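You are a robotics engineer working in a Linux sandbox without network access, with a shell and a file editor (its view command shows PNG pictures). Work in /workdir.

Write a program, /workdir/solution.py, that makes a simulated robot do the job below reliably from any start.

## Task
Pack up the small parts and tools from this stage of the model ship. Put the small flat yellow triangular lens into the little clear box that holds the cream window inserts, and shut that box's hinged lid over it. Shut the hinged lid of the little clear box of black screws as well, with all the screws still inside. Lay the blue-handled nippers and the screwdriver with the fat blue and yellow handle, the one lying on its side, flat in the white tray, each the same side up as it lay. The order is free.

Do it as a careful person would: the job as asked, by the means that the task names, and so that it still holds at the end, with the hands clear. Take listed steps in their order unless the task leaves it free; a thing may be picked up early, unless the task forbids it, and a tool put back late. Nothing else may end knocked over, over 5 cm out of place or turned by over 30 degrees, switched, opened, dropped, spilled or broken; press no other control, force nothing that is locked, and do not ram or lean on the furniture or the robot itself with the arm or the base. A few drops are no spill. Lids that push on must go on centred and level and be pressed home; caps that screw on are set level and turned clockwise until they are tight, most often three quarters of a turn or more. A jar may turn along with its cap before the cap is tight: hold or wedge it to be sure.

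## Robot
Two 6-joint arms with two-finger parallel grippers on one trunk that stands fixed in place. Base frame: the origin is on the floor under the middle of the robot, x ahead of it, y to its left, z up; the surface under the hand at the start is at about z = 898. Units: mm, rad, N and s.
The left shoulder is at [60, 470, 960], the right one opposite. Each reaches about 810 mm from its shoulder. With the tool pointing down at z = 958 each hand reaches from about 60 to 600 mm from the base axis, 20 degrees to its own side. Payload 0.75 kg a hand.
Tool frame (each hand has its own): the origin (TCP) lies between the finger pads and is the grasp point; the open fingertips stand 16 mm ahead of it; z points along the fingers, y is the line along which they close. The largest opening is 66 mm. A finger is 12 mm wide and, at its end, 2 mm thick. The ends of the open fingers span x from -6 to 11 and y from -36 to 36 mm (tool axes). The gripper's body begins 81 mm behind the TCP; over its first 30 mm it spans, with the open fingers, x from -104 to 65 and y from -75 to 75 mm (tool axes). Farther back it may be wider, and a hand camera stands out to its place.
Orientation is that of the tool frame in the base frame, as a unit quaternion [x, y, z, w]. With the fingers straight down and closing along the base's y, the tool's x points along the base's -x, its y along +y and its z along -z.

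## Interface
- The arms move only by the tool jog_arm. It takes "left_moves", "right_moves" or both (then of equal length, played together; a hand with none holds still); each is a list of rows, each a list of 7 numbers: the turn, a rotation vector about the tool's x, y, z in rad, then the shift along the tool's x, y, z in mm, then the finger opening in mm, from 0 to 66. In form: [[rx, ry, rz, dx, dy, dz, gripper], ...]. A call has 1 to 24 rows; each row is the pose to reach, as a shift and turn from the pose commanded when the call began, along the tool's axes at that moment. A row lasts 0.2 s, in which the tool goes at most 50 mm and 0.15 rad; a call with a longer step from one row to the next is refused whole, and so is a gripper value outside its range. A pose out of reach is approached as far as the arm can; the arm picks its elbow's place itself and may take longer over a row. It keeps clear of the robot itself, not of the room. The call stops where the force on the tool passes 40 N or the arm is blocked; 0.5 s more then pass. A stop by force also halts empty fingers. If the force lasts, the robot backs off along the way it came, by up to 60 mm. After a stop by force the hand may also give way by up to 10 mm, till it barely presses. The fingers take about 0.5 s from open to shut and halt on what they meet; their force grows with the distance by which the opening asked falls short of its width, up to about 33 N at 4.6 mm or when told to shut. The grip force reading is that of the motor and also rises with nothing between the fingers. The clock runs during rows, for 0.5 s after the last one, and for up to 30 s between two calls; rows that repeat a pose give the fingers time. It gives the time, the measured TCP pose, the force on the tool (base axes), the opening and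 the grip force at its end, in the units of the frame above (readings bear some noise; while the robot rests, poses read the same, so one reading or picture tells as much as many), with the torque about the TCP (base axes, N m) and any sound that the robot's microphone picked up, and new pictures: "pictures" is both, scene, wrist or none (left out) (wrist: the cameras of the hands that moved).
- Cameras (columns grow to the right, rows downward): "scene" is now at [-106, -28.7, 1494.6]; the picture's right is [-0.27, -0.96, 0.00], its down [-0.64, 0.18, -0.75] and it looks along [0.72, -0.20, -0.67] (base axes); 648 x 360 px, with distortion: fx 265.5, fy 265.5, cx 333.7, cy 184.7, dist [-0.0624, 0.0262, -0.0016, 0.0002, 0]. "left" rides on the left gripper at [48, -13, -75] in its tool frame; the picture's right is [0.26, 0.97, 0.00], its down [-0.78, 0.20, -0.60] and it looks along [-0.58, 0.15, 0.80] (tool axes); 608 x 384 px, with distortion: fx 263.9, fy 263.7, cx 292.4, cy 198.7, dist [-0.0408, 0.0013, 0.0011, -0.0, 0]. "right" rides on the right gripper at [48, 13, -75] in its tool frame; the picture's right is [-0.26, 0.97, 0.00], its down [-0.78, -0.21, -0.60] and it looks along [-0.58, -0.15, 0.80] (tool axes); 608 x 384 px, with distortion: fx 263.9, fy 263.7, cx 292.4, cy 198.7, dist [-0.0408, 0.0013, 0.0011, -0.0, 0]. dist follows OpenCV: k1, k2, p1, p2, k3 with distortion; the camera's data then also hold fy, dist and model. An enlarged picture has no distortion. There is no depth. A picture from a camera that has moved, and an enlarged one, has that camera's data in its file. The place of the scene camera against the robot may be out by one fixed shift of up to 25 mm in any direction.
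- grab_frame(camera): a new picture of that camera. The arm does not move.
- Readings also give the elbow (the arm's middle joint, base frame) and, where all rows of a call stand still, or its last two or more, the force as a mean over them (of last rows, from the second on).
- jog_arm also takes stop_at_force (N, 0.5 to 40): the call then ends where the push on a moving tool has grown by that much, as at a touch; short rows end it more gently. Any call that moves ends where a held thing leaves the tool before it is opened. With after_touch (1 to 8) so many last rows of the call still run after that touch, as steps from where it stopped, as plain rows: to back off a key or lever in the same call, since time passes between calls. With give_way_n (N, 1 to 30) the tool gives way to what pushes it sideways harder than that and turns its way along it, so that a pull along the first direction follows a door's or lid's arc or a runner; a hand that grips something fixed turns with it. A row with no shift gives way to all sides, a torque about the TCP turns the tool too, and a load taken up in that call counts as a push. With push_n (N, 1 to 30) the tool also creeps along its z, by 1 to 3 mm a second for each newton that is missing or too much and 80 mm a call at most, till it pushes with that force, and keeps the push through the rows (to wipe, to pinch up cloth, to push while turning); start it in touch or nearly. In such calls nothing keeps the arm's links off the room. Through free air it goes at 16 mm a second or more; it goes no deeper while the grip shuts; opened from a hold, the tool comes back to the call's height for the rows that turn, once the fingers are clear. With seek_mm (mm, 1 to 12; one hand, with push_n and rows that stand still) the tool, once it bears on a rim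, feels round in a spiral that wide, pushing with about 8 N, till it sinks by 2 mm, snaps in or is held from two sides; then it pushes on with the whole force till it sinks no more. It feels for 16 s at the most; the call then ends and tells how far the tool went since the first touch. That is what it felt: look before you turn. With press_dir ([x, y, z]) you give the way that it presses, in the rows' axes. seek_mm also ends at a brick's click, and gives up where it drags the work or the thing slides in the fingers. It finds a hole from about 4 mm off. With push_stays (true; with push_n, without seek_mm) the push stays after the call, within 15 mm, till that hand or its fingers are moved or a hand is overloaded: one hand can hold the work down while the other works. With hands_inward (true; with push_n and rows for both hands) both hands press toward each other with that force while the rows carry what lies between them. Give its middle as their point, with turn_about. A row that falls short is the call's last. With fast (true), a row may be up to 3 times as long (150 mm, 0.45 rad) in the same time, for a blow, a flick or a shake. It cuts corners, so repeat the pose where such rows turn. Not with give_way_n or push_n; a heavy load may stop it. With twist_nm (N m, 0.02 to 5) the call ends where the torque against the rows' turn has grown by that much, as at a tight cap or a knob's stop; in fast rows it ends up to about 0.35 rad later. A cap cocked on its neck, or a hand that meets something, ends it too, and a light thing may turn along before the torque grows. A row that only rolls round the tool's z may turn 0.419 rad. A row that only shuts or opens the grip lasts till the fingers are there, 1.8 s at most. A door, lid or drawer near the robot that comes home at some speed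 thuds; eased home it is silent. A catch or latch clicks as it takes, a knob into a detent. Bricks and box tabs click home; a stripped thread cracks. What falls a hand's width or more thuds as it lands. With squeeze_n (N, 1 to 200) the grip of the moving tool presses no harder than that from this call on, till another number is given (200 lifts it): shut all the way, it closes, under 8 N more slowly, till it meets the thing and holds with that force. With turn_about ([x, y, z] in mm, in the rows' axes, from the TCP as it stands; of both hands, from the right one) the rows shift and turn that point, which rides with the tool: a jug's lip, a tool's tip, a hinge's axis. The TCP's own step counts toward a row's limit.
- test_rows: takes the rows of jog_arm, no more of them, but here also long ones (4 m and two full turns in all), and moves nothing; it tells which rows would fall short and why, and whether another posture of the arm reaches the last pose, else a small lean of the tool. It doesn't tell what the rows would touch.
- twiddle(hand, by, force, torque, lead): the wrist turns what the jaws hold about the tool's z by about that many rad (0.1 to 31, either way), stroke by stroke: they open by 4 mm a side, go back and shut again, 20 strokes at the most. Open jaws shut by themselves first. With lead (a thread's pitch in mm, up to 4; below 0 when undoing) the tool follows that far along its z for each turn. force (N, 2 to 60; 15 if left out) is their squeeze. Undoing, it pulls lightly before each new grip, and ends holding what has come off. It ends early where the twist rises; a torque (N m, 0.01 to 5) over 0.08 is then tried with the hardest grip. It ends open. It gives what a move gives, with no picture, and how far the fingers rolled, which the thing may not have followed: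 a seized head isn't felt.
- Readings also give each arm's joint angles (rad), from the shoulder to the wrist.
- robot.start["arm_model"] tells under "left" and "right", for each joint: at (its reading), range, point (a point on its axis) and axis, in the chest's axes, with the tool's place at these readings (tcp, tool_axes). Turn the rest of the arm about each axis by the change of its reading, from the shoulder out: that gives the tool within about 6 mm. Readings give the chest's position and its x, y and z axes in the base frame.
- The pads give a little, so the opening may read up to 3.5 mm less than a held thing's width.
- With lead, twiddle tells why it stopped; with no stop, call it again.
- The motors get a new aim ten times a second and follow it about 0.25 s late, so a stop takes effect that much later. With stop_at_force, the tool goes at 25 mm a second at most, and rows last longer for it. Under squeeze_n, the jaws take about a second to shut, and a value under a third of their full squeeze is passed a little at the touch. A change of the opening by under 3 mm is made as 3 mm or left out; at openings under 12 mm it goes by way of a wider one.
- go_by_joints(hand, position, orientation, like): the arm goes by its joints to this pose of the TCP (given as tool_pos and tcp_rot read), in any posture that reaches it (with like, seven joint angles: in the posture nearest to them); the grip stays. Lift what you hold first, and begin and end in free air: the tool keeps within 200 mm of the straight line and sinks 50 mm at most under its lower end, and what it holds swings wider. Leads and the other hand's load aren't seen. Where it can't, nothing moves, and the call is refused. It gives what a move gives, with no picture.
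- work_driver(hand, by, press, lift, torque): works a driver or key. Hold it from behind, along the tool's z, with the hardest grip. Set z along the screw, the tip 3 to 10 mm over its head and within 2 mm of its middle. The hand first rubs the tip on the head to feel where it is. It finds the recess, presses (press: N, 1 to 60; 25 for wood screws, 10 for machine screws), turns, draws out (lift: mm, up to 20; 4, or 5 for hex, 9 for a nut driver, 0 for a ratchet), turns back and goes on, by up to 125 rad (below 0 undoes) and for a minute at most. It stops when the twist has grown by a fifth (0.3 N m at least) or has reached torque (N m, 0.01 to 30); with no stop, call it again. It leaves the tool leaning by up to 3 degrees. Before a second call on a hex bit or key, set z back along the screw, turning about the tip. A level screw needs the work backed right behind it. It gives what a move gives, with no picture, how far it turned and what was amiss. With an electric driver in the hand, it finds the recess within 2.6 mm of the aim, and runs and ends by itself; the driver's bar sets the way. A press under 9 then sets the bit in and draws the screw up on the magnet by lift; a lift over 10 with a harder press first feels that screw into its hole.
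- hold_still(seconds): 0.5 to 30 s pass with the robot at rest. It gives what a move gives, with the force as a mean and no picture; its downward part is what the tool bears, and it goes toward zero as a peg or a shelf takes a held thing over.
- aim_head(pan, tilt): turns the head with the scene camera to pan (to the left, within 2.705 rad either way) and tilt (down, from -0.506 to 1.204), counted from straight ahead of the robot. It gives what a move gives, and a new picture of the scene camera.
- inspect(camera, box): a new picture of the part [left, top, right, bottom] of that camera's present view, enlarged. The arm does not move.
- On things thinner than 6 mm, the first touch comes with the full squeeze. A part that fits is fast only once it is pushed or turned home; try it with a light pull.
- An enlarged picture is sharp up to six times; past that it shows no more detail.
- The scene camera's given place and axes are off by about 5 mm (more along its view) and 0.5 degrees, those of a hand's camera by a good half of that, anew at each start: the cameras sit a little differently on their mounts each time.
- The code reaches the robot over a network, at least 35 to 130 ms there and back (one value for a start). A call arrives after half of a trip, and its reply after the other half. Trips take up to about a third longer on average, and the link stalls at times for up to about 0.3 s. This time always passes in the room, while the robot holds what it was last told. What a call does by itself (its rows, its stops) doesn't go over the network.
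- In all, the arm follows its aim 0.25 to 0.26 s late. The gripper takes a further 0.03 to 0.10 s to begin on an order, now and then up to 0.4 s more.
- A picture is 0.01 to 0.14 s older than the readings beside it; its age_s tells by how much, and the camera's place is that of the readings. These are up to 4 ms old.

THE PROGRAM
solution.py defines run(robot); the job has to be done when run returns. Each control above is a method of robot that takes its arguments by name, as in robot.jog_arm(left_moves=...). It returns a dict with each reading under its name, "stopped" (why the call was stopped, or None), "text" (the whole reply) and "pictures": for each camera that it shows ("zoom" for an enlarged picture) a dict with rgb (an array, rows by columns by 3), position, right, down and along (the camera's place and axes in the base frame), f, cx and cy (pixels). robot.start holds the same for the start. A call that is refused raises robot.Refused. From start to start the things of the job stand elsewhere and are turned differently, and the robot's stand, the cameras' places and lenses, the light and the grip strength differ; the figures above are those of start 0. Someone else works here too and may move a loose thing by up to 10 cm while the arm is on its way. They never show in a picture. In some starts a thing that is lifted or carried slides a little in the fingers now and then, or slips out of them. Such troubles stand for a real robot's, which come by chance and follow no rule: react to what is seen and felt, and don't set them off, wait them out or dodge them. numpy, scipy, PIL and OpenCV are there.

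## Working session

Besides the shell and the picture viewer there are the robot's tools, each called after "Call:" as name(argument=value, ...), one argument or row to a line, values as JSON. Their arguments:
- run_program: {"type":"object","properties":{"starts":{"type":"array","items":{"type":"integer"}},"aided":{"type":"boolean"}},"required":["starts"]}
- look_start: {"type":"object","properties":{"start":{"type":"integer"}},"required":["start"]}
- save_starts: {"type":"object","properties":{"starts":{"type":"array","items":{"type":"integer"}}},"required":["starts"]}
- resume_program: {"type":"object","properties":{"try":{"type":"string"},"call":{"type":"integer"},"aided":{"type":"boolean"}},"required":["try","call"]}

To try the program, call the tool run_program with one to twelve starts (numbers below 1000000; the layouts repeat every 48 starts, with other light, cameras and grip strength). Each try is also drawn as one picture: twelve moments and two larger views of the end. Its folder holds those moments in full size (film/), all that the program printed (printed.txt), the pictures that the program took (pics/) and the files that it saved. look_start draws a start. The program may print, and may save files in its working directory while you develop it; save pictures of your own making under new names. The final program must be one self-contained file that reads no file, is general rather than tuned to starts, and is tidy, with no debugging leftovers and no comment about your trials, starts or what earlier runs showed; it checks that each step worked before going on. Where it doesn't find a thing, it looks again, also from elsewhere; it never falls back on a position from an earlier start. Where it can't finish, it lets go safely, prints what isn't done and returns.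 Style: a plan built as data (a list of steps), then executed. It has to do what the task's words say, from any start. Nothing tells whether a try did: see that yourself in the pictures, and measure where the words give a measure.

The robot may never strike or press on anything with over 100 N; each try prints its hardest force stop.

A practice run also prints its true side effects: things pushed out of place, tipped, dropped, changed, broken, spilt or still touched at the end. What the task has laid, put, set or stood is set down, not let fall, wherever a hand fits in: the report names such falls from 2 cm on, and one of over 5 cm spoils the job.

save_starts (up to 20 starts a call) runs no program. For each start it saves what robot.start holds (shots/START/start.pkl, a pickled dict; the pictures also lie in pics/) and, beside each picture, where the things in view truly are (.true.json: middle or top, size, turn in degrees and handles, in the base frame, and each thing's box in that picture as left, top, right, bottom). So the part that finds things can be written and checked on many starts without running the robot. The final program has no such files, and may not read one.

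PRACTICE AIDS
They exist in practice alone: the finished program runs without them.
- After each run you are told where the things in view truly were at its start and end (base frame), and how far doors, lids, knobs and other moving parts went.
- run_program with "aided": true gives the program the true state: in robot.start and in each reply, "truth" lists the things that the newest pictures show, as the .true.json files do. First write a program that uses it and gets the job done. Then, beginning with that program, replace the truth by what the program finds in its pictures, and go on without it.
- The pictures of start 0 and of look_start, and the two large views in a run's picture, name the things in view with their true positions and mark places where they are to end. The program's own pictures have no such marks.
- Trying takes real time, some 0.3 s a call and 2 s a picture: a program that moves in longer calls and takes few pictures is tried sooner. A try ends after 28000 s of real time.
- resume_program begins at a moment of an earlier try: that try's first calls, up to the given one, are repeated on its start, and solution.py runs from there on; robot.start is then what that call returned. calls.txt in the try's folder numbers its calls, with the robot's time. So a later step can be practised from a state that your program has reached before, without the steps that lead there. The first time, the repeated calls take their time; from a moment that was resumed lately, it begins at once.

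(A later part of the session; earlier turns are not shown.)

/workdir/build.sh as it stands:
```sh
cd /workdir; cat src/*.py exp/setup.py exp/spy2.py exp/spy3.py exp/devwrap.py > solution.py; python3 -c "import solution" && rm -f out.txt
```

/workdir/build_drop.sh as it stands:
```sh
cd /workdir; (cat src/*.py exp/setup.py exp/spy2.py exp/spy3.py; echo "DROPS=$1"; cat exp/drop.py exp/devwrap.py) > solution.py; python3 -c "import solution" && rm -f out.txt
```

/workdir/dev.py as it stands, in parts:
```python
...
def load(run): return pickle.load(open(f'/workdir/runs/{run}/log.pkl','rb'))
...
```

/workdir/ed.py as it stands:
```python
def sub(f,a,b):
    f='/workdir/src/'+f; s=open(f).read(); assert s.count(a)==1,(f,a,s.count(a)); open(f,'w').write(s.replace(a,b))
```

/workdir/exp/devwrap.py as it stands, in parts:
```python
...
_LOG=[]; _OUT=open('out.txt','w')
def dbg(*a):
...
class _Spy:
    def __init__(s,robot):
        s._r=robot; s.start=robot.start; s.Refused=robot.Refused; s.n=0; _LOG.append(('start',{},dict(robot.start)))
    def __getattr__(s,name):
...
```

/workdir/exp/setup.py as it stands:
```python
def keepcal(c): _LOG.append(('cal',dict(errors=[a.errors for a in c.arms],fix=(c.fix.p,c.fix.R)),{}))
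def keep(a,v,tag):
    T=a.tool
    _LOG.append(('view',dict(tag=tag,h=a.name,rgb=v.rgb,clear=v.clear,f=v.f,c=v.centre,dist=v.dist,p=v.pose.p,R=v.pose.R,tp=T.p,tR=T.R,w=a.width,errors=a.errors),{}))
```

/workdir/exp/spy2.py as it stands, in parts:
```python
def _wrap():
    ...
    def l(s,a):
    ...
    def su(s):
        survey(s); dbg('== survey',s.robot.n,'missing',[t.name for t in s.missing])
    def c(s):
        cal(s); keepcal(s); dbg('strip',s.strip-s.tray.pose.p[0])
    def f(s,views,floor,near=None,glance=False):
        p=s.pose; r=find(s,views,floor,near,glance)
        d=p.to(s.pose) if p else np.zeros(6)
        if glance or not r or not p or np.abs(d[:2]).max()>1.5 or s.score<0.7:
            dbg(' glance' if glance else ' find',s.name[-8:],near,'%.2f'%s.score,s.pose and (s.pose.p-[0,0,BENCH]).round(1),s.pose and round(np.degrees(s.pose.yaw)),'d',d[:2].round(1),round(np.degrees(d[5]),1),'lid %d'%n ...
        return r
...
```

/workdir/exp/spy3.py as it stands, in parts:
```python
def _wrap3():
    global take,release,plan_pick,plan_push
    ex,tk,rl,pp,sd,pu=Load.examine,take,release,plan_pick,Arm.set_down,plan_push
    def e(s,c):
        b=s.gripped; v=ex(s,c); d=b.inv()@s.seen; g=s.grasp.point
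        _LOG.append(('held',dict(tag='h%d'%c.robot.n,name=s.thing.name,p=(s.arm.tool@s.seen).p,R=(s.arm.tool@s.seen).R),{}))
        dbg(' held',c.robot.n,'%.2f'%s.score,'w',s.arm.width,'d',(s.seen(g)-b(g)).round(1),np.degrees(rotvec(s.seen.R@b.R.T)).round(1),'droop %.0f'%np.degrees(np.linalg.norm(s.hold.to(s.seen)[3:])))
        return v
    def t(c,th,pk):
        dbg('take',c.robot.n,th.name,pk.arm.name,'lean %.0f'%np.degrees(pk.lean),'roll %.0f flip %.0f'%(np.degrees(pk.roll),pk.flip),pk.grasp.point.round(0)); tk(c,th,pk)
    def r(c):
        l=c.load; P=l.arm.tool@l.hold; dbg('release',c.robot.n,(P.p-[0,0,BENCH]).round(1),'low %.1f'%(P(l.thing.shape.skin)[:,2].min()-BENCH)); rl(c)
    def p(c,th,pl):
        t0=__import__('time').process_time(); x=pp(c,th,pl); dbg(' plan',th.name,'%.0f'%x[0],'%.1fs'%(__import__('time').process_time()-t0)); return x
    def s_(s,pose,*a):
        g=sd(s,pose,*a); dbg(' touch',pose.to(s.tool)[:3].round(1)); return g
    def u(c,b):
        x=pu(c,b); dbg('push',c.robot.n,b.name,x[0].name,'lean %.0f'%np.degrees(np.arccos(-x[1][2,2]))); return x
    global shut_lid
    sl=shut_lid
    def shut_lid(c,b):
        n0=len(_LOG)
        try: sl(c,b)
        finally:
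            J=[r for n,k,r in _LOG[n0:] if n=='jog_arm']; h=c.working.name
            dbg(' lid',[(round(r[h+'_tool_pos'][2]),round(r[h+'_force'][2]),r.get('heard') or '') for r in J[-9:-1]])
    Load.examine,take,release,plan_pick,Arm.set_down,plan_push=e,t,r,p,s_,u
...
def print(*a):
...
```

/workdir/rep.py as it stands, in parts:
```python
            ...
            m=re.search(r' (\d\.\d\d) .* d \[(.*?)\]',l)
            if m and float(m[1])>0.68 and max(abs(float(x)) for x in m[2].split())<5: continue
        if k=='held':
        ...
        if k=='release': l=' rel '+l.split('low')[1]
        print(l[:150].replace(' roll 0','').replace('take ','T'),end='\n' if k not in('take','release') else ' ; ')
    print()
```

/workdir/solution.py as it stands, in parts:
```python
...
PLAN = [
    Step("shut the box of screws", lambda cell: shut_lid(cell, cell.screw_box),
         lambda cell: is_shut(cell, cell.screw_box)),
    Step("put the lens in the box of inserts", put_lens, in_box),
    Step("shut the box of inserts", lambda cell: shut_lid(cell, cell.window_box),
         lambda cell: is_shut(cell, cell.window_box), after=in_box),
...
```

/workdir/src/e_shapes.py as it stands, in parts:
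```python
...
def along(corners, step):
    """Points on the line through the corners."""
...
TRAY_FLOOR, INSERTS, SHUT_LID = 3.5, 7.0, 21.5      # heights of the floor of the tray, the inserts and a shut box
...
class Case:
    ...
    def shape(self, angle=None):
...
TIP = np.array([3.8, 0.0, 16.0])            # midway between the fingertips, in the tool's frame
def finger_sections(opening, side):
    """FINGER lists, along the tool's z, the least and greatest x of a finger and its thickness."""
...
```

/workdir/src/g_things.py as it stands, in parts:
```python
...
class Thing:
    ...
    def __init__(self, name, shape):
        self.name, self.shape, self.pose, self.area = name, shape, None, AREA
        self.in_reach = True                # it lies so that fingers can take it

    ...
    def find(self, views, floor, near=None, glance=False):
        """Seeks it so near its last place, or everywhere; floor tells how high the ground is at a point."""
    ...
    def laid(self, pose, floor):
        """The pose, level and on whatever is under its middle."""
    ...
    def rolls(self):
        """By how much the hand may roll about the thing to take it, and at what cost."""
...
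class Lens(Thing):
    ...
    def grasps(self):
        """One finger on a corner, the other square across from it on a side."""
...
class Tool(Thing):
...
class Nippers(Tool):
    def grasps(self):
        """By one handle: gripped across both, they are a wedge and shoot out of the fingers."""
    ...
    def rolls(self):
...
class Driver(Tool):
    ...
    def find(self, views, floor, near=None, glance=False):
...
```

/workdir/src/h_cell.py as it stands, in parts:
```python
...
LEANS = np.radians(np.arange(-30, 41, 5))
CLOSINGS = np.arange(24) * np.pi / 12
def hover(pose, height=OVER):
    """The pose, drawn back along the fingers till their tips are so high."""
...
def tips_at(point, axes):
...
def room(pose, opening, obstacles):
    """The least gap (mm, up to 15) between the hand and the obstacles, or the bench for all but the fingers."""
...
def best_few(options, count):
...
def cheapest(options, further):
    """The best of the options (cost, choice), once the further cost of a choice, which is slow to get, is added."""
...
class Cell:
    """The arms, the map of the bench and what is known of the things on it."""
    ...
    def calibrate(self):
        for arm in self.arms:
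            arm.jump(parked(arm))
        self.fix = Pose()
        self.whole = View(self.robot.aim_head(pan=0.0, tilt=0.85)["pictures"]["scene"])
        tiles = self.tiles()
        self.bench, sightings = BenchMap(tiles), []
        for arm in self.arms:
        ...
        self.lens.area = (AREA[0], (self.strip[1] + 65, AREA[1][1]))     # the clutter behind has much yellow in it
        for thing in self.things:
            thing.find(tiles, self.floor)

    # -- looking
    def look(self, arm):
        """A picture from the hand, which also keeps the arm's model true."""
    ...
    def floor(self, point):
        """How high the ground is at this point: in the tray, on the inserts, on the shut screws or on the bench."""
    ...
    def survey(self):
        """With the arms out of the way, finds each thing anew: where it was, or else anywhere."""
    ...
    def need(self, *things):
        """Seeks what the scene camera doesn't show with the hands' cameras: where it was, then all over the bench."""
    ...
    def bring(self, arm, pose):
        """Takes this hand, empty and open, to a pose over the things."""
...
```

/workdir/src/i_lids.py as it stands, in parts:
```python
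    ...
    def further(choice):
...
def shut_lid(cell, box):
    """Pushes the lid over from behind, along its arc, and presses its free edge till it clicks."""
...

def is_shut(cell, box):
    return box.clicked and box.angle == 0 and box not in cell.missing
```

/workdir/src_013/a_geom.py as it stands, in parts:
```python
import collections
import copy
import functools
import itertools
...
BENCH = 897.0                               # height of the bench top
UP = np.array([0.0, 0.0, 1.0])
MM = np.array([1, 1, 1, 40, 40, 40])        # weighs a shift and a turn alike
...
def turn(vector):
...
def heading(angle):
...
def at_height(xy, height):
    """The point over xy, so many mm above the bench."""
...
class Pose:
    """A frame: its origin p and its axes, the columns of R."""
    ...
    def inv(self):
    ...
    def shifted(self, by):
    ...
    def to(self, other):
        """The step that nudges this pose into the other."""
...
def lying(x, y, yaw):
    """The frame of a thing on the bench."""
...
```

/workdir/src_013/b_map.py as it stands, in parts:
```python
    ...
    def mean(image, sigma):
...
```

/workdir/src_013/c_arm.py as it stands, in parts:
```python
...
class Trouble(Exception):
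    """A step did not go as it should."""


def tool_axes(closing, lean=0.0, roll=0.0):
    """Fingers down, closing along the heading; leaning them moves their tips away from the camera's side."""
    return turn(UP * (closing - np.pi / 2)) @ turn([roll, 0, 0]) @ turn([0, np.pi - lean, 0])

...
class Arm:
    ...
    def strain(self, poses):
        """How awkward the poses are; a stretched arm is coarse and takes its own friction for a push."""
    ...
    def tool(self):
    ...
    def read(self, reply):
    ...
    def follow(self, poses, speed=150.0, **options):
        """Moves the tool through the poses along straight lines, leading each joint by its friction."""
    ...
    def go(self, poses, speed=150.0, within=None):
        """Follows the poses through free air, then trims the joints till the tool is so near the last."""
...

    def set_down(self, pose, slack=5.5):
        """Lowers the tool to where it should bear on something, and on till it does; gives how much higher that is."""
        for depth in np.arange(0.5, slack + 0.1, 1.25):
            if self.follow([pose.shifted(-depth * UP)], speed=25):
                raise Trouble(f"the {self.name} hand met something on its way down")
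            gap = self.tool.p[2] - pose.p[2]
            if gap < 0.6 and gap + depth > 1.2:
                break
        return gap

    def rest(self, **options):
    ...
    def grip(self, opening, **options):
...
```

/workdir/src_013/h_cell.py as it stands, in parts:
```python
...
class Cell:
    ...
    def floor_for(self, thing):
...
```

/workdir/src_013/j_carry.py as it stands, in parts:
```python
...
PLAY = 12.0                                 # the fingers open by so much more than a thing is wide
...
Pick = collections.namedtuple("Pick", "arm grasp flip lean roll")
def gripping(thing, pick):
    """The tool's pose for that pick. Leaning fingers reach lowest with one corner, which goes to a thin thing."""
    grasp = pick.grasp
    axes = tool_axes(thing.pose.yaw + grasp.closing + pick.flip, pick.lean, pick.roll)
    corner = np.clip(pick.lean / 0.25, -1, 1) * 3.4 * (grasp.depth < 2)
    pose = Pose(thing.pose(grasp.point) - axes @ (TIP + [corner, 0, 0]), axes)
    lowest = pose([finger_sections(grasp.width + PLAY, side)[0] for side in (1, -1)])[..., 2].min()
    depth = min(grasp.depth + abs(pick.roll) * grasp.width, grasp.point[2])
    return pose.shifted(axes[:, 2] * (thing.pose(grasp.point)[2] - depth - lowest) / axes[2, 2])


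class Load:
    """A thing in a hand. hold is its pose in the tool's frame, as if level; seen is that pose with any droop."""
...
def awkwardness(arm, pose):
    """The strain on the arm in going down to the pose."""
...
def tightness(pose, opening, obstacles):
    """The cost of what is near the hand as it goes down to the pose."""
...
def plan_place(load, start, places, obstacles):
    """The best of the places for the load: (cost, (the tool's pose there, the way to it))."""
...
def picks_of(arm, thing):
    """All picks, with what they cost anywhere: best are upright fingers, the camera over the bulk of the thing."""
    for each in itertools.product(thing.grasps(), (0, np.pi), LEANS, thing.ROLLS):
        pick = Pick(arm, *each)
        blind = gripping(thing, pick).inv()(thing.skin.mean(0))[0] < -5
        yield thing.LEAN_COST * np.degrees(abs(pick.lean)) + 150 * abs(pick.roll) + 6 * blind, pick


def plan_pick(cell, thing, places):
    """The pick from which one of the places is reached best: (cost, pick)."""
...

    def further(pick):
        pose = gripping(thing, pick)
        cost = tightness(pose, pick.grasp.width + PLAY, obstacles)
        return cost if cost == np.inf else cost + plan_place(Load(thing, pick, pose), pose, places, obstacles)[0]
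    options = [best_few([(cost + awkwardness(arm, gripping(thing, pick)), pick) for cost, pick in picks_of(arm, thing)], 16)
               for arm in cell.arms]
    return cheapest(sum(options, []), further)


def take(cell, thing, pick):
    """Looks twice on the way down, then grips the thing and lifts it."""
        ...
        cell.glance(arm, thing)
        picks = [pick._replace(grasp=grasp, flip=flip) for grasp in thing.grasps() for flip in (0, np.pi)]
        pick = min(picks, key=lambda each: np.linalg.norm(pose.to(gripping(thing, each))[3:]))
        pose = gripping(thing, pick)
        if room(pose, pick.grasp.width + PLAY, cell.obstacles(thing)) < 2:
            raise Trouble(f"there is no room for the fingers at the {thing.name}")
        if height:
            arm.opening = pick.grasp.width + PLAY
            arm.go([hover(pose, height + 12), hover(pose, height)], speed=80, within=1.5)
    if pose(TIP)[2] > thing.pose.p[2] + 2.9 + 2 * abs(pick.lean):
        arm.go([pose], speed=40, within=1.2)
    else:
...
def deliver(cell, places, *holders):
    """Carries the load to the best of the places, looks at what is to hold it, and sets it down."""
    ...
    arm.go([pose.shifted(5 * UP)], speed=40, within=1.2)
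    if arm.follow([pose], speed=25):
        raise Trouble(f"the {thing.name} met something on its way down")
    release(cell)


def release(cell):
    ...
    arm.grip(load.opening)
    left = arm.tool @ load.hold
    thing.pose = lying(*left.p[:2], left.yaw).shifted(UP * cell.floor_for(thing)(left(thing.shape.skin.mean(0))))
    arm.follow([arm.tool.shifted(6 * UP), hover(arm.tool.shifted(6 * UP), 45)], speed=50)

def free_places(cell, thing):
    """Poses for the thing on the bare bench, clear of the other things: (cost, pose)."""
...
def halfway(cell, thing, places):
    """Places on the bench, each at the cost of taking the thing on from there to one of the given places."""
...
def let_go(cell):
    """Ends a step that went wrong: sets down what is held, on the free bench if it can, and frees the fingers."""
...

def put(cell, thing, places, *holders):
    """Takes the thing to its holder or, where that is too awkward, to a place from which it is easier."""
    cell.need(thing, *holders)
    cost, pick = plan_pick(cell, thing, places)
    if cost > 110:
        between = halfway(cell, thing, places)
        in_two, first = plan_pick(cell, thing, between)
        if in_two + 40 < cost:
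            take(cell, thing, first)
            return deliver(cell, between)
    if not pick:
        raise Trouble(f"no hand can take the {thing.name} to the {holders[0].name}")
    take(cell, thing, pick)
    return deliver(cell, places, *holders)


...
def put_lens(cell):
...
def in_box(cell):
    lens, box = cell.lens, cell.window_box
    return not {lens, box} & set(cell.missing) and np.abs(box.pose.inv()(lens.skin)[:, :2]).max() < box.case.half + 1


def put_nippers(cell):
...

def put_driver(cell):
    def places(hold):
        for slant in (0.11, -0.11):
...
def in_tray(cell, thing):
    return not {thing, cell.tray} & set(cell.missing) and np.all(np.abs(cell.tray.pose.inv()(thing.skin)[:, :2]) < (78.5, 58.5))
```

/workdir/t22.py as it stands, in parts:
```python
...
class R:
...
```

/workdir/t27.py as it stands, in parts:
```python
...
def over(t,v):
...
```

```bash
cd /workdir && sed -i 's/in_reach = True                #/grippable = True               #/; s/in_reach/grippable/g' src/g_things.py t27.py && python3 - <<'E'
from ed import sub
sub('c_arm.py','''    """A step did not go as it should."""
''','''    """A step did not go as it should."""


class Awkward(Trouble):
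    """A thing can't be gripped as it lies."""
''')
sub('j_carry.py','''    axes = tool_axes(thing.pose.yaw + grasp.closing + pick.flip, pick.lean, pick.roll)
    corner = np.clip(pick.lean / 0.25, -1, 1) * 3.4 * (grasp.depth < 2)
    pose = Pose(thing.pose(grasp.point) - axes @ (TIP + [corner, 0, 0]), axes)
    lowest = pose([finger_sections(grasp.width + PLAY, side)[0] for side in (1, -1)])[..., 2].min()
    depth = min(grasp.depth + abs(pick.roll) * grasp.width, grasp.point[2])
    return pose.shifted(axes[:, 2] * (thing.pose(grasp.point)[2] - depth - lowest) / axes[2, 2])
''','''    axes = tool_axes(grasp.closing + pick.flip, pick.lean, pick.roll * np.cos(pick.flip))
    corner = np.clip(pick.lean / 0.25, -1, 1) * 3.4 * (grasp.depth < 2)
    pose = Pose(grasp.point - axes @ (TIP + [corner, 0, 0]), axes)
    lowest = pose([finger_sections(grasp.width + PLAY, side)[0] for side in (1, -1)])[..., 2].min()
    depth = min(grasp.depth + abs(pick.roll) * grasp.width, grasp.point[2])
    return thing.pose @ pose.shifted(axes[:, 2] * (grasp.point[2] - depth - lowest) / axes[2, 2])
''')
sub('j_carry.py','''    for each in itertools.product(thing.grasps(), (0, np.pi), LEANS, thing.ROLLS):
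        pick = Pick(arm, *each)
        blind = gripping(thing, pick).inv()(thing.skin.mean(0))[0] < -5
        yield thing.LEAN_COST * np.degrees(abs(pick.lean)) + 150 * abs(pick.roll) + 6 * blind, pick
''','''    for grasp, flip, lean, (cost, roll) in itertools.product(thing.grasps(), (0, np.pi), LEANS, thing.rolls()):
        pick = Pick(arm, grasp, flip, lean, roll)
        blind = gripping(thing, pick).inv()(thing.skin.mean(0))[0] < -5
        yield cost + thing.LEAN_COST * np.degrees(abs(lean)) + 6 * blind, pick
''')
sub('j_carry.py','''    def further(pick):
        pose = gripping(thing, pick)
        cost = tightness(pose, pick.grasp.width + PLAY, obstacles)
        return cost if cost == np.inf else cost + plan_place(Load(thing, pick, pose), pose, places, obstacles)[0]
    options = [best_few([(cost + awkwardness(arm, gripping(thing, pick)), pick) for cost, pick in picks_of(arm, thing)], 16)
               for arm in cell.arms]
    return cheapest(sum(options, []), further)
''','''    def at_thing(pick):
        pose = gripping(thing, pick)
        cost = awkwardness(pick.arm, pose)
        return cost if cost == np.inf else cost + tightness(pose, pick.grasp.width + PLAY, obstacles)

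    def onward(pick):
        pose = gripping(thing, pick)
        return plan_place(Load(thing, pick, pose), pose, places, obstacles)[0]
    options = [best_few([(cost + at_thing(pick), pick) for cost, pick in picks_of(arm, thing)], 16) for arm in cell.arms]
    return cheapest(sum(options, []), onward)
''')
sub('j_carry.py','''        pick = min(picks, key=lambda each: np.linalg.norm(pose.to(gripping(thing, each))[3:]))
        pose = gripping(thing, pick)
        if room(pose, pick.grasp.width + PLAY, cell.obstacles(thing)) < 2:
            raise Trouble(f"there is no room for the fingers at the {thing.name}")
''','''        pick = min(picks, key=lambda each: np.linalg.norm(pose.to(gripping(thing, each)) * MM))
        pose = gripping(thing, pick)
        if not thing.grippable or room(pose, pick.grasp.width + PLAY, cell.obstacles(thing)) < 1.5:
            raise Awkward(f"the fingers can't get hold of the {thing.name}")
''')
sub('j_carry.py','''    if pose(TIP)[2] > thing.pose.p[2] + 2.9 + 2 * abs(pick.lean):
''','''    lowest = pose([finger_sections(arm.opening, side)[0] for side in (1, -1)])[..., 2].min()
    if lowest > BENCH + cell.floor(pose(TIP)) + 2.5:
''')
sub('j_carry.py','''    left = arm.tool @ load.hold
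    thing.pose = lying(*left.p[:2], left.yaw).shifted(UP * cell.floor_for(thing)(left(thing.shape.skin.mean(0))))
''','''    thing.pose = thing.laid(arm.tool @ load.hold, cell.floor)
''')
sub('j_carry.py','''def put(cell, thing, places, *holders):
    """Takes the thing to its holder or, where that is too awkward, to a place from which it is easier."""
    cell.need(thing, *holders)
    cost, pick = plan_pick(cell, thing, places)
    if cost > 110:
        between = halfway(cell, thing, places)
        in_two, first = plan_pick(cell, thing, between)
        if in_two + 40 < cost:
            take(cell, thing, first)
            return deliver(cell, between)
    if not pick:
        raise Trouble(f"no hand can take the {thing.name} to the {holders[0].name}")
    take(cell, thing, pick)
    return deliver(cell, places, *holders)
''','''def shove(cell, thing, distance=32.0):
    """Pushes the thing into the open with the shut fingertips; a lens on its edge falls over."""
    obstacles, skin = cell.obstacles(thing), thing.skin
    middle = at_height(skin.mean(0), cell.floor(skin.mean(0)))
    options = []
    for bearing in CLOSINGS:
        way = heading(bearing)
        gaps = [obstacles.query(skin + t * distance * way)[0].min() for t in (0, 0.25, 0.5, 0.75, 1)]
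        behind = ((middle - skin) @ way)[np.abs(np.cross(way, skin - middle)[:, 2]) < 8].max(initial=0)
        if min(gaps) < min(gaps[0], 3) - 0.5 or not cell.strip[0] + 20 < middle[0] + distance * way[0] < cell.strip[1]:
            continue
        for arm, quarter, lean in itertools.product(cell.arms, range(4), (0, 0.3, 0.6)):
            axes = tool_axes(bearing + quarter * np.pi / 2, lean)
            stroke = [tips_at(middle + t * way + 5 * lean * UP, axes) for t in np.linspace(-14, distance, 4) - behind]
            cost = max(35 - gaps[-1], 0) + 40 * lean + 10 * (quarter % 2) + 5 * (arm is not cell.working)
            options.append((cost + arm.strain([hover(stroke[0])] + stroke), (arm, stroke)))
    _, choice = cheapest(options, lambda choice: max(tightness(pose, 0, obstacles) for pose in choice[1]))
    if not choice:
        raise Trouble(f"no hand gets at the {thing.name}")
    arm, stroke = choice
    cell.bring(arm, hover(stroke[0]))
    cell.look(arm)
    arm.grip(0.0)
    arm.go([stroke[0].shifted(5 * UP)], speed=60, within=1.5)
    ground = arm.set_down(stroke[0])
    arm.follow([stroke[-1].shifted((ground - 1) * UP)], speed=25)
    arm.follow([arm.tool.shifted(10 * UP)], speed=50)


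def put(cell, thing, places, *holders):
    """Takes the thing to one of the places or, where that is too awkward, to a place from which it is easier."""
    cost, pick = plan_pick(cell, thing, places)
    if cost > 110:
        between = halfway(cell, thing, places)
        in_two, first = plan_pick(cell, thing, between)
        if in_two + 40 < cost:
            pick, places, holders = first, between, ()
    try:
        if not pick:
            raise Awkward(f"no hand can take the {thing.name} from where it lies")
        take(cell, thing, pick)
    except Awkward as trouble:
        print(trouble)
        shove(cell, thing)
    else:
        deliver(cell, places, *holders)
''')
sub('j_carry.py','''    return not {lens, box} & set(cell.missing) and np.abs(box.pose.inv()(lens.skin)[:, :2]).max() < box.case.half + 1
''','''    if box.clicked or {lens, box} & set(cell.missing):
        return box.clicked                  # the lid is shut only over the lens
    return np.abs(box.pose.inv()(lens.pose.p)[:2]).max() < box.case.half - 3
''')
sub('j_carry.py','''def put_driver(cell):
''','''def roll_driver(cell):
    """If it has rolled, it is set down on the free bench with the hand rolled the other way."""
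    driver = cell.driver
    spots = best_few([(cost + np.linalg.norm(driver.pose.to(pose) * MM) / 10, pose)
                      for cost, pose in free_places(cell, driver)], 150)

    def places(hold):
        roll = np.arctan2(hold.R[2, 1], -hold.R[2, 2])
        back = driver.AXIS @ Pose(R=turn([-2 * roll, 0, 0])) @ driver.AXIS.inv()
        return [(cost, spot @ back @ hold.inv()) for cost, spot in spots]
    put(cell, driver, places)


def put_driver(cell):
    """It goes between the handles of the nippers, with its shaft over their jaws."""
''')
sub('j_carry.py','''    return not {thing, cell.tray} & set(cell.missing) and np.all(np.abs(cell.tray.pose.inv()(thing.skin)[:, :2]) < (78.5, 58.5))
''','''    if {thing, cell.tray} & set(cell.missing):
        return False
    skin = cell.tray.pose.inv()(thing.skin)
    return thing.level and np.all(np.abs(skin[:, :2]) < (80, 60)) and skin[:, 2].min() < TRAY_FLOOR + 5


def driver_in_tray(cell):
    """It has to lie on the floor of the tray, not on the nippers."""
    if not in_tray(cell, cell.driver):
        return False
    handle = cell.driver.pose(along([(-60, 0, 0), (0, 0, 0)], 3))
    return cKDTree(cell.nippers.skin[:, :2]).query(handle[:, :2])[0].min() > 6
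''')
E
cat > src/k_plan.py <<'E'


# ---------------------------------------------------------------- the plan

Step = collections.namedtuple("Step", "name things do done ready", defaults=[lambda: True])
ATTEMPTS = 8


def plan(cell):
    lens, nippers, driver, tray = cell.lens, cell.nippers, cell.driver, cell.tray
    screws, inserts = cell.screw_box, cell.window_box
    return [
        Step("shut the box of screws", (screws,),
             do=lambda: shut_lid(cell, screws), done=lambda: is_shut(screws)),
        Step("put the lens in the box of inserts", (lens, inserts),
             do=lambda: put_lens(cell), done=lambda: in_box(cell)),
        Step("shut the box of inserts", (inserts,),
             do=lambda: shut_lid(cell, inserts), done=lambda: is_shut(inserts), ready=lambda: in_box(cell)),
        Step("lay the nippers in the tray", (nippers, tray),
             do=lambda: put_nippers(cell), done=lambda: in_tray(cell, nippers)),
        Step("keep the screwdriver the same side up", (driver,),
             do=lambda: roll_driver(cell), done=lambda: driver.right_side_up),
        Step("lay the screwdriver in the tray", (driver, tray, nippers),
             do=lambda: put_driver(cell), done=lambda: driver_in_tray(cell), ready=lambda: in_tray(cell, nippers)),
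    ]


def attempt(cell, name, action):
    """Runs the action; if it goes wrong, says so and frees the hand."""
    try:
        action()
        return True
    except (Trouble, cell.robot.Refused) as trouble:
        print(f"{name}: {trouble}")
        with contextlib.suppress(Trouble, cell.robot.Refused):
            let_go(cell)
        return False


def carry_out(cell, steps):
    """Does the first step that is due and looks at the bench again, till none is left."""
    attempts = collections.Counter()

    def perform(step):
        cell.need(*step.things)
        if not step.done():
            step.do()
            any(attempt(cell, "look at the bench", cell.survey) for _ in range(3))
    while True:
        due = [step for step in steps if not step.done() and step.ready() and attempts[step.name] < ATTEMPTS]
        if not due:
            return
        attempts[due[0].name] += 1
        if not attempt(cell, due[0].name, lambda: perform(due[0])):
            any(attempt(cell, "look at the bench", cell.survey) for _ in range(3))


def run(robot):
    cell = Cell(robot)
    steps = plan(cell)
    if any(attempt(cell, "get to know the bench", cell.calibrate) for _ in range(3)):
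        carry_out(cell, steps)
    attempt(cell, "take the hands away", cell.park)
    for step in steps:
        if not step.done():
            print("not done:", step.name)
E
python3 - <<'E'
import sys; sys.path.insert(0,'/workdir')
from ed import sub
sub('a_geom.py','import collections\n','import collections\nimport contextlib\n')
sub('i_lids.py','''def is_shut(cell, box):
    return box.clicked and box.angle == 0 and box not in cell.missing''','''def is_shut(box):
    return box.clicked and box.angle == 0''')
sub('h_cell.py','''        for thing in self.things:
            thing.find(tiles, self.floor)
''','''        self.missing = [thing for thing in self.things if not thing.find(tiles, self.floor)]
''')
E
cat t22.py
```

```text
# planner over the known layouts, from the true poses
from dev import *
import dev,subprocess,re
class R:
    def __init__(s,st): s.start=st
rows=subprocess.run('python3 summ.py',shell=True,capture_output=True,text=True).stdout.splitlines()[:36]
def cell_for(k):
    c=Cell(R(pickle.load(open(f'shots/{k}/start.pkl','rb')))); f=[[float(x) for x in re.findall(r'-?\d+',p[2:])] for p in rows[k][2:].split('|')[:5]]
    L,W,N,S,D=f; L=L or [400,30,0]
    P=lambda v:lying(v[0],v[1],np.radians(v[2]))
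    c.lens.pose=P(L); c.window_box.pose=P(W); c.nippers.pose=P(N)@Pose([-45,-22,0]); c.driver.pose=P(D)
    c.tray.pose=lying(D[0]+109,D[1]-90,0); c.screw_box.pose=lying(D[0]+69,D[1]+60,-np.pi/2)
    c.window_box.angle=c.screw_box.angle=np.radians(105); c.missing=[]; c.strip=c.tray.pose.p[0]+np.array([-203,65])
    return c
def fake_take(c,th,pk):
    pose=gripping(th,pk); c.load=Load(th,pk,pose); c.start=pose; out.append('%s %s%+.0f'%(th.name[:3],pk.arm.name[0],np.degrees(pk.lean))+('R' if pk.roll else ''))
def fake_deliver(c,places,*h):
    l=c.load; cost,(pose,way)=plan_place(l,c.start,places,c.obstacles(l.thing)); P=pose@l.hold
    l.thing.pose=lying(*P.p[:2],P.yaw).shifted(UP*c.floor_for(l.thing)(P(l.thing.shape.skin.mean(0))))
    high=max(w(l.skin)[:,2].min() for w in way)-BENCH
    out.append('(%.0f%s%s)'%(cost,'' if h else ' relay %d,%d'%tuple(l.thing.skin.mean(0)[:2]),' HIGH' if high>45 else ''))
dev.take,dev.deliver=fake_take,fake_deliver
if __name__=='__main__':
  for k in eval(sys.argv[1]):
    c=cell_for(k); out=[]; t0=time.time()
    try:
        for st in PLAN:
            if st.name.startswith('shut'):
                b=c.screw_box if 'screws' in st.name else c.window_box
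                a,ax=plan_push(c,b); out.append('lid %s%.0f'%(a.name[0],np.degrees(np.arccos(min(1,-ax[2,2]))))); b.angle=0.; continue
            for i in range(3):
                st.do(c)
                if st.done(c): break
            else: out.append('LOOP')
    except Trouble as e: out.append('FAIL '+str(e))
    print(k,' '.join(out),'%.0fs'%(time.time()-t0),flush=True)
```

```bash
cd /workdir && python3 - <<'E'
from ed import sub
s=open('src/k_plan.py').read(); i=s.index('def attempt(')
open('src/k_plan.py','w').write(s[:i]+'''def attempt(cell, name, action, times=1):
    """Runs the action, up to so many times; where it goes wrong, says so and frees the hand."""
    for _ in range(times):
        try:
            action()
            return True
        except (Trouble, cell.robot.Refused) as trouble:
            print(f"{name}: {trouble}")
            with contextlib.suppress(Trouble, cell.robot.Refused):
                let_go(cell)
    return False


def carry_out(cell, steps):
    """Does the first step that is due and looks at the bench again, till none is left."""
    attempts = collections.Counter()
    while due := [step for step in steps if not step.done() and step.ready() and attempts[step] < ATTEMPTS]:
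        step = due[0]
        attempts[step] += 1
        if attempt(cell, step.name, lambda: cell.need(*step.things)):
            if step.done():
                continue
            attempt(cell, step.name, step.do)
        attempt(cell, "look at the bench", cell.survey, times=3)


def run(robot):
    cell = Cell(robot)
    steps = plan(cell)
    if attempt(cell, "get to know the bench", cell.calibrate, times=3):
        carry_out(cell, steps)
    attempt(cell, "take the hands away", cell.park, times=3)
    for step in steps:
        if not step.done():
            print("not done:", step.name)
''')
s=open('t22.py').read()
s=s.replace("l.thing.pose=lying(*P.p[:2],P.yaw).shifted(UP*c.floor_for(l.thing)(P(l.thing.shape.skin.mean(0))))","l.thing.pose=l.thing.laid(P,c.floor)")
s=s.replace("for st in PLAN:","for st in plan(c):\n            if 'keep' in st.name: continue").replace("st.do(c)","st.do()").replace("st.done(c)","st.done()")
s=s.replace("dev.take,dev.deliver=fake_take,fake_deliver","def fake_shove(c,t): out.append('SHOVE')\ndev.take,dev.deliver,dev.shove=fake_take,fake_deliver,fake_shove")
open('t22.py','w').write(s)
s=open('exp/spy2.py').read()
s=s.replace("""'lid %d'%np.degrees(s.angle) if getattr(s,'angle',None) is not None else '')""","""'lid %d'%np.degrees(s.angle) if getattr(s,'angle',None) is not None else '','TILT %.0f'%np.degrees(np.arccos(s.pose.R[2,2])) if s.pose and not s.level else '','' if s.grippable else 'BLOB')""")
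s=s.replace("survey(s); dbg('== survey',s.robot.n,'missing',[t.name for t in s.missing])","survey(s); dbg('== survey',s.robot.n,'missing',[t.name for t in s.missing])\n        if abs(s.driver.rolled)>0.12: dbg(' ROLLED %.0f'%np.degrees(s.driver.rolled))")
open('exp/spy2.py','w').write(s)
s=open('rep.py').read()
s=s.replace("if m and float(m[1])>0.68","if m and 'TILT' not in l and float(m[1])>0.68").replace("replace('take ','T')","replace('take ','T',k=='take')").replace(".replace(' roll 0','')",".replace(' roll 0 ',' ').replace('d [0. 0.] 0.0','')")
open('rep.py','w').write(s)
E
python3 --version; (python3 t22.py 'range(0,36,2)' > v/p0.txt 2>&1 &) ; python3 t22.py 'range(1,36,2)' > v/p1.txt 2>&1; sleep 20; cat v/p0.txt v/p1.txt | sort -n
```

```text
Python 3.13.15
0 lid r20 yel l+0 (30) lid l25 nip r+15 (4) scr r+0 (0) 6s
1 lid r10 yel l+5 (28) lid r20 nip r+20 (2) scr r+0 (0) 6s
2 lid r25 yel l+0 (5) lid l0 nip r+25 (2) scr r+0 (0) 2s
3 lid r25 yel r+30 (54) lid r20 nip r+25 (2) scr r+0 (0) 26s
4 lid r25 yel l+0 (4) lid l0 nip l-15 (17 relay 287,60) nip r-15 (2) scr r+0 (7) 4s
5 lid r25 yel l+0 (14) lid l0 nip r+30 (2) scr r+0 (0) 6s
6 lid r25 yel l+0 (5) lid l0 nip r+25 (2) scr r+0 (0) 2s
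7 lid r20 yel l+10 (11) lid l0 nip r+15 (3) scr r+0 (0) 2s
8 lid r25 yel l+0 (16) lid l5 nip r+40 (12) scr r+5 (4) 4s
9 lid r25 yel l+0 (16) lid l0 nip r+25 (2) scr r+0 (0) 3s
10 lid r25 yel l+10 (31) lid l15 nip r+25 (2) scr r+0 (0) 6s
11 lid r20 yel l+0 (57 relay 307,30) yel r+10 (40) lid l30 nip l+40 (16 relay 337,30) nip r-15 (1) scr r+0 (4) 26s
12 lid r15 yel l+0 (15) lid l0 nip r+15 (2) scr r+0 (3) 4s
13 lid r25 yel l+0 (16) lid l0 nip r+25 (2) scr r+0 (0) 10s
14 lid r10 yel l+0 (30) lid l30 nip r+20 (2) scr r+0 (3) 6s
15 lid r25 yel l+0 (4) lid l0 nip r+25R (2) scr r+0 (0) 2s
16 lid r25 yel l+0 (4) lid l0 nip r+25 (2) scr r+0 (0) 2s
17 lid r10 yel l+15 (15) lid l0 nip r+10 (2) scr r+0 (0) 3s
18 lid r25 yel l+0 (44) lid l20 nip r+35 (2) scr r+5 (4) 7s
19 lid r10 yel l+0 (17) lid l5 nip r+30 (4) scr r+0 (3) 3s
20 lid l30 yel l-5 (25) lid l0 nip l+35 (31 relay 336,-120) nip r+10 (2) scr r-15 (2) 15s
21 lid r35 yel l+0 (7) lid l0 nip l+40 (34 relay 337,30) nip r-15 (3) scr r+10 (6) 4s
22 lid r25 yel l+30 (25) lid l0 nip r+25 (2) scr r+0 (0) 4s
23 lid r25 yel l+0 (10) lid l0 nip r+25 (2) scr r+0 (0) 2s
24 lid r25 yel l+10 (21) lid l5 nip r+30 (2) scr r+0 (0) 13s
25 lid r25 yel l+10 (44) lid l20 nip r+30 (2) scr r+0 (0) 6s
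26 lid r25 yel l+0 (4) lid l0 nip r+25 (2) scr r+0 (0) 2s
27 lid r25 yel l+0 (21) lid l0 nip r+40 (7) scr r+5 (4) 10s
28 lid r25 yel l+0 (5) lid l0 nip r+40R (21) scr r+0 (7) 2s
29 lid r10 yel l+0 (41) lid r40 nip r+35 (3) scr r+0 (3) 7s
30 lid r20 yel l+0 (32) lid l20 nip r+40 (5) scr r+0 (4) 5s
31 lid r10 yel l+0 (40) lid r0 nip r+15 (2) scr r+0 (3) 6s
32 lid r25 yel l+15 (18) lid l5 nip r+25 (2) scr r+0 (0) 2s
33 lid r25 yel l+10 (11) lid l0 nip l+10 (25 relay 337,0) nip r-10 (2) scr r+5 (4) 3s
34 lid r25 yel l+0 (6) lid l0 nip r+40 (2) scr r+0 (7) 2s
35 lid r10 yel l+0 (17) lid l25 nip r+10 (2) scr r+0 (3) 4s
```

```bash
cd /workdir && python3 - <<'E'
from ed import sub
sub('k_plan.py','''Step = collections.namedtuple("Step", "name things do done ready", defaults=[lambda: True])
ATTEMPTS = 8
''','''Step = collections.namedtuple("Step", "name things do done ready attempts", defaults=[lambda: True, 8])
''')
sub('k_plan.py','''done=lambda: is_shut(screws)),''','''done=lambda: is_shut(screws), attempts=4),''')
sub('k_plan.py','''ready=lambda: in_box(cell)),''','''ready=lambda: in_box(cell), attempts=4),''')
sub('k_plan.py','attempts[step] < ATTEMPTS','attempts[step] < step.attempts')
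s=open('exp/spy3.py').read()
s=s.replace("    global shut_lid\n","    global shut_lid,shove\n    sh=shove\n    def shove(c,t): dbg('SHOVE',c.robot.n,t.name); sh(c,t)\n")
s=s.replace("J=[r for n,k,r in _LOG[n0:] if n=='jog_arm']; h=c.working.name","J=[r for n,k,r in _LOG[n0:] if n=='jog_arm']; h=c.working.name if c.working else 'left'")
open('exp/spy3.py','w').write(s)
E
sh build.sh
```

```text
(no output)
```

Call:
resume_program(
  try="013_start29",
  call=149,
)

```text
start 29: the program ran to its end; ended at 267 s after 0 calls; force stops 0; side effects: none; picture: runs/015_start29/film.png
truly, at the start (base frame, mm): yellow lens middle [244.0, 115.0, 898.0], turned 55.0 degrees; window box middle [487.0, 39.0, 905.0], turned -116.0 degrees; window box lid middle [522.0, 22.0, 939.0], turned to 105.0 degrees (shut 0.0, open 150.0); screw box lid middle [427.0, -110.0, 938.0], turned to 105.0 degrees (shut 0.0, open 178.0); sprue nippers middle [499.0, -91.0, 903.0], turned 107.0 degrees; parts tray top [430.0, -260.0, 900.0], turned 0.0 degrees; cross-head screwdriver middle [321.0, -170.0, 910.0], turned -17.0 degrees; screw box middle [390.0, -110.0, 905.0], turned -90.0 degrees; window insert middle [469.0, 32.0, 903.0], turned 8.0 degrees; window insert middle [473.0, 44.0, 903.0], turned 59.0 degrees; window insert middle [480.0, 57.0, 903.0], turned 52.0 degrees; window insert middle [479.0, 26.0, 903.0], turned 11.0 degrees; window insert middle [485.0, 39.0, 903.0], turned -27.0 degrees; parts tray middle [430.0, -260.0, 907.0], turned 0.0 degrees; window insert middle [493.0, 53.0, 903.0], turned -13.0 degrees; window insert middle [493.0, 20.0, 903.0], turned 58.0 degrees
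truly, at the end (base frame, mm): yellow lens middle [303.0, 42.0, 906.0], turned 172.0 degrees; window box middle [487.0, 39.0, 905.0], turned -116.0 degrees; window box lid middle [522.0, 22.0, 939.0], turned to 105.0 degrees (shut 0.0, open 150.0); screw box lid middle [388.0, -110.0, 917.0], turned to -0.0 degrees (shut 0.0, open 178.0); sprue nippers middle [499.0, -91.0, 903.0], turned 107.0 degrees; parts tray top [430.0, -260.0, 900.0], turned 0.0 degrees; cross-head screwdriver middle [321.0, -170.0, 910.0], turned -17.0 degrees; bridge deck middle [348.0, 613.0, 907.0], turned -90.0 degrees; parts tray middle [430.0, -260.0, 907.0], turned 0.0 degrees; pipette middle [543.0, 408.0, 905.0], turned 8.0 degrees; model holder stand middle [560.0, -542.0, 930.0], turned -90.0 degrees; work light key middle [573.0, 443.0, 936.0], slid to -0.0 (shut 0.0, open 1.0); water bottle cap middle [350.0, 810.0, 1051.0], turned -90.0 degrees; screw box middle [388.0, -110.0, 905.0], turned -90.0 degrees; mixing cup middle [581.0, 390.0, 920.0], turned -50.0 degrees; cable clip middle [557.0, 305.0, 906.0], turned -62.0 degrees
truly, parts that move: window box lid turns from 0 (shut) to 150 (open) degrees: 105 at the start, 105 to 105 on the way, 105 at the end; screw box lid turns from 0 (shut) to 178 (open) degrees: 105 at the start, -0 to 105 on the way, -0 at the end; nipper handle turns from 0 (shut) to 16 (open) degrees: -0 at the start, -0 to -0 on the way, -0 at the end; work light key slides from 0 (shut) to 1 (open) mm: -0 at the start, -0 to -0 on the way, -0 at the end
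Traceback (most recent call last):
  File "solution.py", line 1818, in run
    try: _run(_Spy(robot))
         ~~~~^^^^^^^^^^^^^
  File "solution.py", line 1735, in run
    cell = Cell(robot)
  File "solution.py", line 1127, in __init__
    self.arms = [Arm(robot, "left"), Arm(robot, "right")]
                 ~~~^^^^^^^^^^^^^^^
  File "solution.py", line 347, in __init__
    self.mount = self.forward(self.q).inv() @ View(robot.start["pictures"][name]).pose
                                                   ~~~~~~~~~~~~~~~~~~~~~~~^^^^^^
KeyError: 'left'
```

```bash
cd /workdir && python3 - <<'E'
s=open('exp/devwrap.py').read()
s=s.replace("        s._r=robot; s.start=robot.start;","""        for h in ('left','right'):
            if h not in robot.start['pictures']: robot.start['pictures'][h]=robot.grab_frame(camera=h)['pictures'][h]
        s._r=robot; s.start=robot.start;""")
open('exp/devwrap.py','w').write(s)
E
sh build.sh
```

```text
(no output)
```

Call:
resume_program(
  try="013_start29",
  call=149,
)

```text
start 29: the program ran to its end; ended at 899 s after 417 calls; force stops 4, the hardest at 40 N; side effects: none; picture: runs/016_start29/film.png
truly, at the start (base frame, mm): yellow lens middle [244.0, 115.0, 898.0], turned 55.0 degrees; window box middle [487.0, 39.0, 905.0], turned -116.0 degrees; window box lid middle [522.0, 22.0, 939.0], turned to 105.0 degrees (shut 0.0, open 150.0); screw box lid middle [427.0, -110.0, 938.0], turned to 105.0 degrees (shut 0.0, open 178.0); sprue nippers middle [499.0, -91.0, 903.0], turned 107.0 degrees; parts tray top [430.0, -260.0, 900.0], turned 0.0 degrees; cross-head screwdriver middle [321.0, -170.0, 910.0], turned -17.0 degrees; screw box middle [390.0, -110.0, 905.0], turned -90.0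 degrees; window insert middle [469.0, 32.0, 903.0], turned 8.0 degrees; window insert middle [473.0, 44.0, 903.0], turned 59.0 degrees; window insert middle [480.0, 57.0, 903.0], turned 52.0 degrees; window insert middle [479.0, 26.0, 903.0], turned 11.0 degrees; window insert middle [485.0, 39.0, 903.0], turned -27.0 degrees; parts tray middle [430.0, -260.0, 907.0], turned 0.0 degrees; window insert middle [493.0, 53.0, 903.0], turned -13.0 degrees; window insert middle [493.0, 20.0, 903.0], turned 58.0 degrees
truly, at the end (base frame, mm): yellow lens middle [484.0, 31.0, 905.0], turned -155.0 degrees; window box middle [491.0, 34.0, 905.0], turned -115.0 degrees; window box lid middle [491.0, 34.0, 916.0], turned to -0.0 degrees (shut 0.0, open 150.0); screw box lid middle [398.0, -102.0, 917.0], turned to -0.0 degrees (shut 0.0, open 178.0); sprue nippers middle [429.0, -238.0, 905.0], turned 0.0 degrees; parts tray top [430.0, -260.0, 900.0], turned 0.0 degrees; cross-head screwdriver middle [434.0, -260.0, 914.0], turned -173.0 degrees; bridge deck middle [348.0, 613.0, 907.0], turned -90.0 degrees; nipper handle middle [438.0, -283.0, 905.0], turned to -0.0 degrees (shut 0.0, open 16.0); parts tray middle [430.0, -260.0, 907.0], turned 0.0 degrees; port frame screw middle [254.0, -736.0, 913.0], turned to 0.0 degrees (shut 0.0, open 3240.0); model holder stand middle [560.0, -542.0, 930.0], turned -90.0 degrees; water bottle cap middle [350.0, 810.0, 1051.0], turned -90.0 degrees; small screw middle [383.0, -119.0, 903.0], turned 140.0 degrees; small screw middle [391.0, -119.0, 903.0], turned -27.0 degrees; small screw middle [400.0, -119.0, 903.0], turned -57.0 degrees
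truly, parts that move: window box lid turns from 0 (shut) to 150 (open) degrees: 105 at the start, -0 to 105 on the way, -0 at the end; screw box lid turns from 0 (shut) to 178 (open) degrees: 105 at the start, -0 to 105 on the way, -0 at the end; starboard frame screw turns from 0 (shut) to 3240 (open) degrees: 0 at the start, 0 to 0 on the way, 0 at the end; work light key slides from 0 (shut) to 1 (open) mm: -0 at the start, -0 to -0 on the way, -0 at the end; lamp remote key slides from 0 (shut) to 1 (open) mm: -0 at the start, -0 to -0 on the way, -0 at the end; tweezers leg turns from 0 (shut) to 5 (open) degrees: -0 at the start, -0 to -0 on the way, -0 at the end; nipper handle turns from 0 (shut) to 16 (open) degrees: -0 at the start, -0 to -0 on the way, -0 at the end; port frame screw turns from 0 (shut) to 3240 (open) degrees: 0 at the start, 0 to 0 on the way, 0 at the end
shut the box of screws: the lid of the box of screws didn't click
shut the box of screws: the lid of the box of screws didn't click
shut the box of screws: the lid of the box of screws didn't click
shut the box of screws: the lid of the box of screws didn't click
the fingers can't get hold of the yellow lens
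not done: shut the box of screws
```

```bash
cd /workdir && ls runs | tail -3; python3 rep.py 016 x | cut -c1-230
```

```text
014_start9
015_start29
016_start29
#### 016_start29
 find low lens None 0.60 [305.  44.   0.] -135    BLOB
 lid [(936, 21, ''), (936, 23, ''), (936, 26, ''), (936, 27, ''), (936, 30, ''), (936, 29, ''), (936, 34, ''), (936, 1, '')]
!! shut the box of screws: the lid of the box of screws didn't click
 find low lens 25 0.60 [305.  44.   0.] -135    BLOB
 find low lens None 0.60 [302.  36.   0.] 45 d [-3. -8.] 180.0   BLOB
 lid [(936, 20, ''), (936, 20, ''), (936, 23, ''), (936, 28, ''), (936, 29, ''), (936, 33, ''), (936, 34, ''), (937, 3, '')]
!! shut the box of screws: the lid of the box of screws didn't click
 find low lens 25 0.60 [302.  36.   0.] 45    BLOB
 find low lens None 0.60 [303.  36.   0.] 45 d [1. 0.] 0.0   BLOB
 lid [(936, 18, ''), (936, 26, ''), (936, 26, ''), (936, 30, ''), (936, 30, ''), (936, 33, ''), (936, 31, ''), (937, 0, '')]
!! shut the box of screws: the lid of the box of screws didn't click
 find low lens 25 0.60 [303.  36.   0.] 45    BLOB
 find low lens None 0.60 [302.  36.   0.] 45 d [-1.  0.] 0.0   BLOB
 lid [(936, 19, ''), (936, 20, ''), (936, 22, ''), (936, 20, ''), (936, 28, ''), (936, 32, ''), (936, 29, ''), (937, -1, '')]
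!! shut the box of screws: the lid of the box of screws didn't click
 find low lens 25 0.60 [302.  36.   0.] 45    BLOB
 find low lens None 0.60 [302.  36.   0.] 45    BLOB
T238 yellow lens left lean 0 flip 0 [-2.  3.  1.] ;  glance low lens 20 0.60 [302.  36.   0.] 45    BLOB
!! the fingers can't get hold of the yellow lens
SHOVE 242 yellow lens
 find low lens 25 0.98 [294.2   5.5   0. ] -62 d [ -7.8 -30.5] -107.4   
T259 yellow lens left lean 5 flip 3 [2. 3. 1.] ;  held 282 0.88 w 15.5 d [ 0.9  0.  -0.2] [-0.  11.3  0.1] droop 11
 rel  8.1 ;  glance  inserts 10 0.89 [489.7  32.4   0. ] -116 d [ 5.2 -2.5] -0.2 lid 38  
 lid [(946, 5, ''), (944, 2, ''), (942, 1, ''), (941, 5, ''), (941, 6, ''), (940, 9, ''), (937, 4, 'click'), (937, 10, '')]
 find low lens 25 0.77 [482.3  30.3   7. ] -156 d [ 3.6 -5. ] 0.1   
T325 nippers right lean 35 flip 0 [ 38. -20.   4.] ;  touch [1.  1.  2.8]
 rel  6.8 ; T375 screwdriver right lean 0 flip 3 [-28.   0.  12.] ;  held 400 0.91 w 22.8 d [2.5 0.1 0.2] [0.  4.5 0.2] droop 4
 rel  8.0 ; !! not done: shut the box of screws
```

```bash
cd /workdir && python3 - <<'E'
from ed import sub
sub('c_arm.py','''    def set_down(self, pose, slack=5.5):
        """Lowers the tool to where it should bear on something, and on till it does; gives how much higher that is."""
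        for depth in np.arange(0.5, slack + 0.1, 1.25):
            if self.follow([pose.shifted(-depth * UP)], speed=25):
                raise Trouble(f"the {self.name} hand met something on its way down")
            gap = self.tool.p[2] - pose.p[2]
            if gap < 0.6 and gap + depth > 1.2:
                break
        return gap
''','''    def set_down(self, pose, bear=True):
        """Lowers the tool to the pose and, to bear, on till it touches; gives how much higher it has stayed."""
        for depth in np.arange(0.5, 5.6, 1.25):
            if self.follow([pose.shifted(-depth * UP)], speed=25):
                raise Trouble(f"the {self.name} hand met something on its way down")
            gap = self.tool.p[2] - pose.p[2]
            if (gap < 0.6 and gap + depth > 1.2) if bear else gap < 1.2:
                break
        return gap
''')
sub('j_carry.py','''    if arm.follow([pose], speed=25):
        raise Trouble(f"the {thing.name} met something on its way down")
    release(cell)
''','''    arm.set_down(pose, bear=False)
    release(cell)
''')
s=open('exp/spy3.py').read()
s=s.replace("def s_(s,pose,*a):\n        g=sd(s,pose,*a);","def s_(s,pose,*a,**k):\n        g=sd(s,pose,*a,**k);")
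open('exp/spy3.py','w').write(s)
E
sh build_drop.sh "{'yellow lens':1,'nippers':1,'screwdriver':1}"
```

```text
(no output)
```

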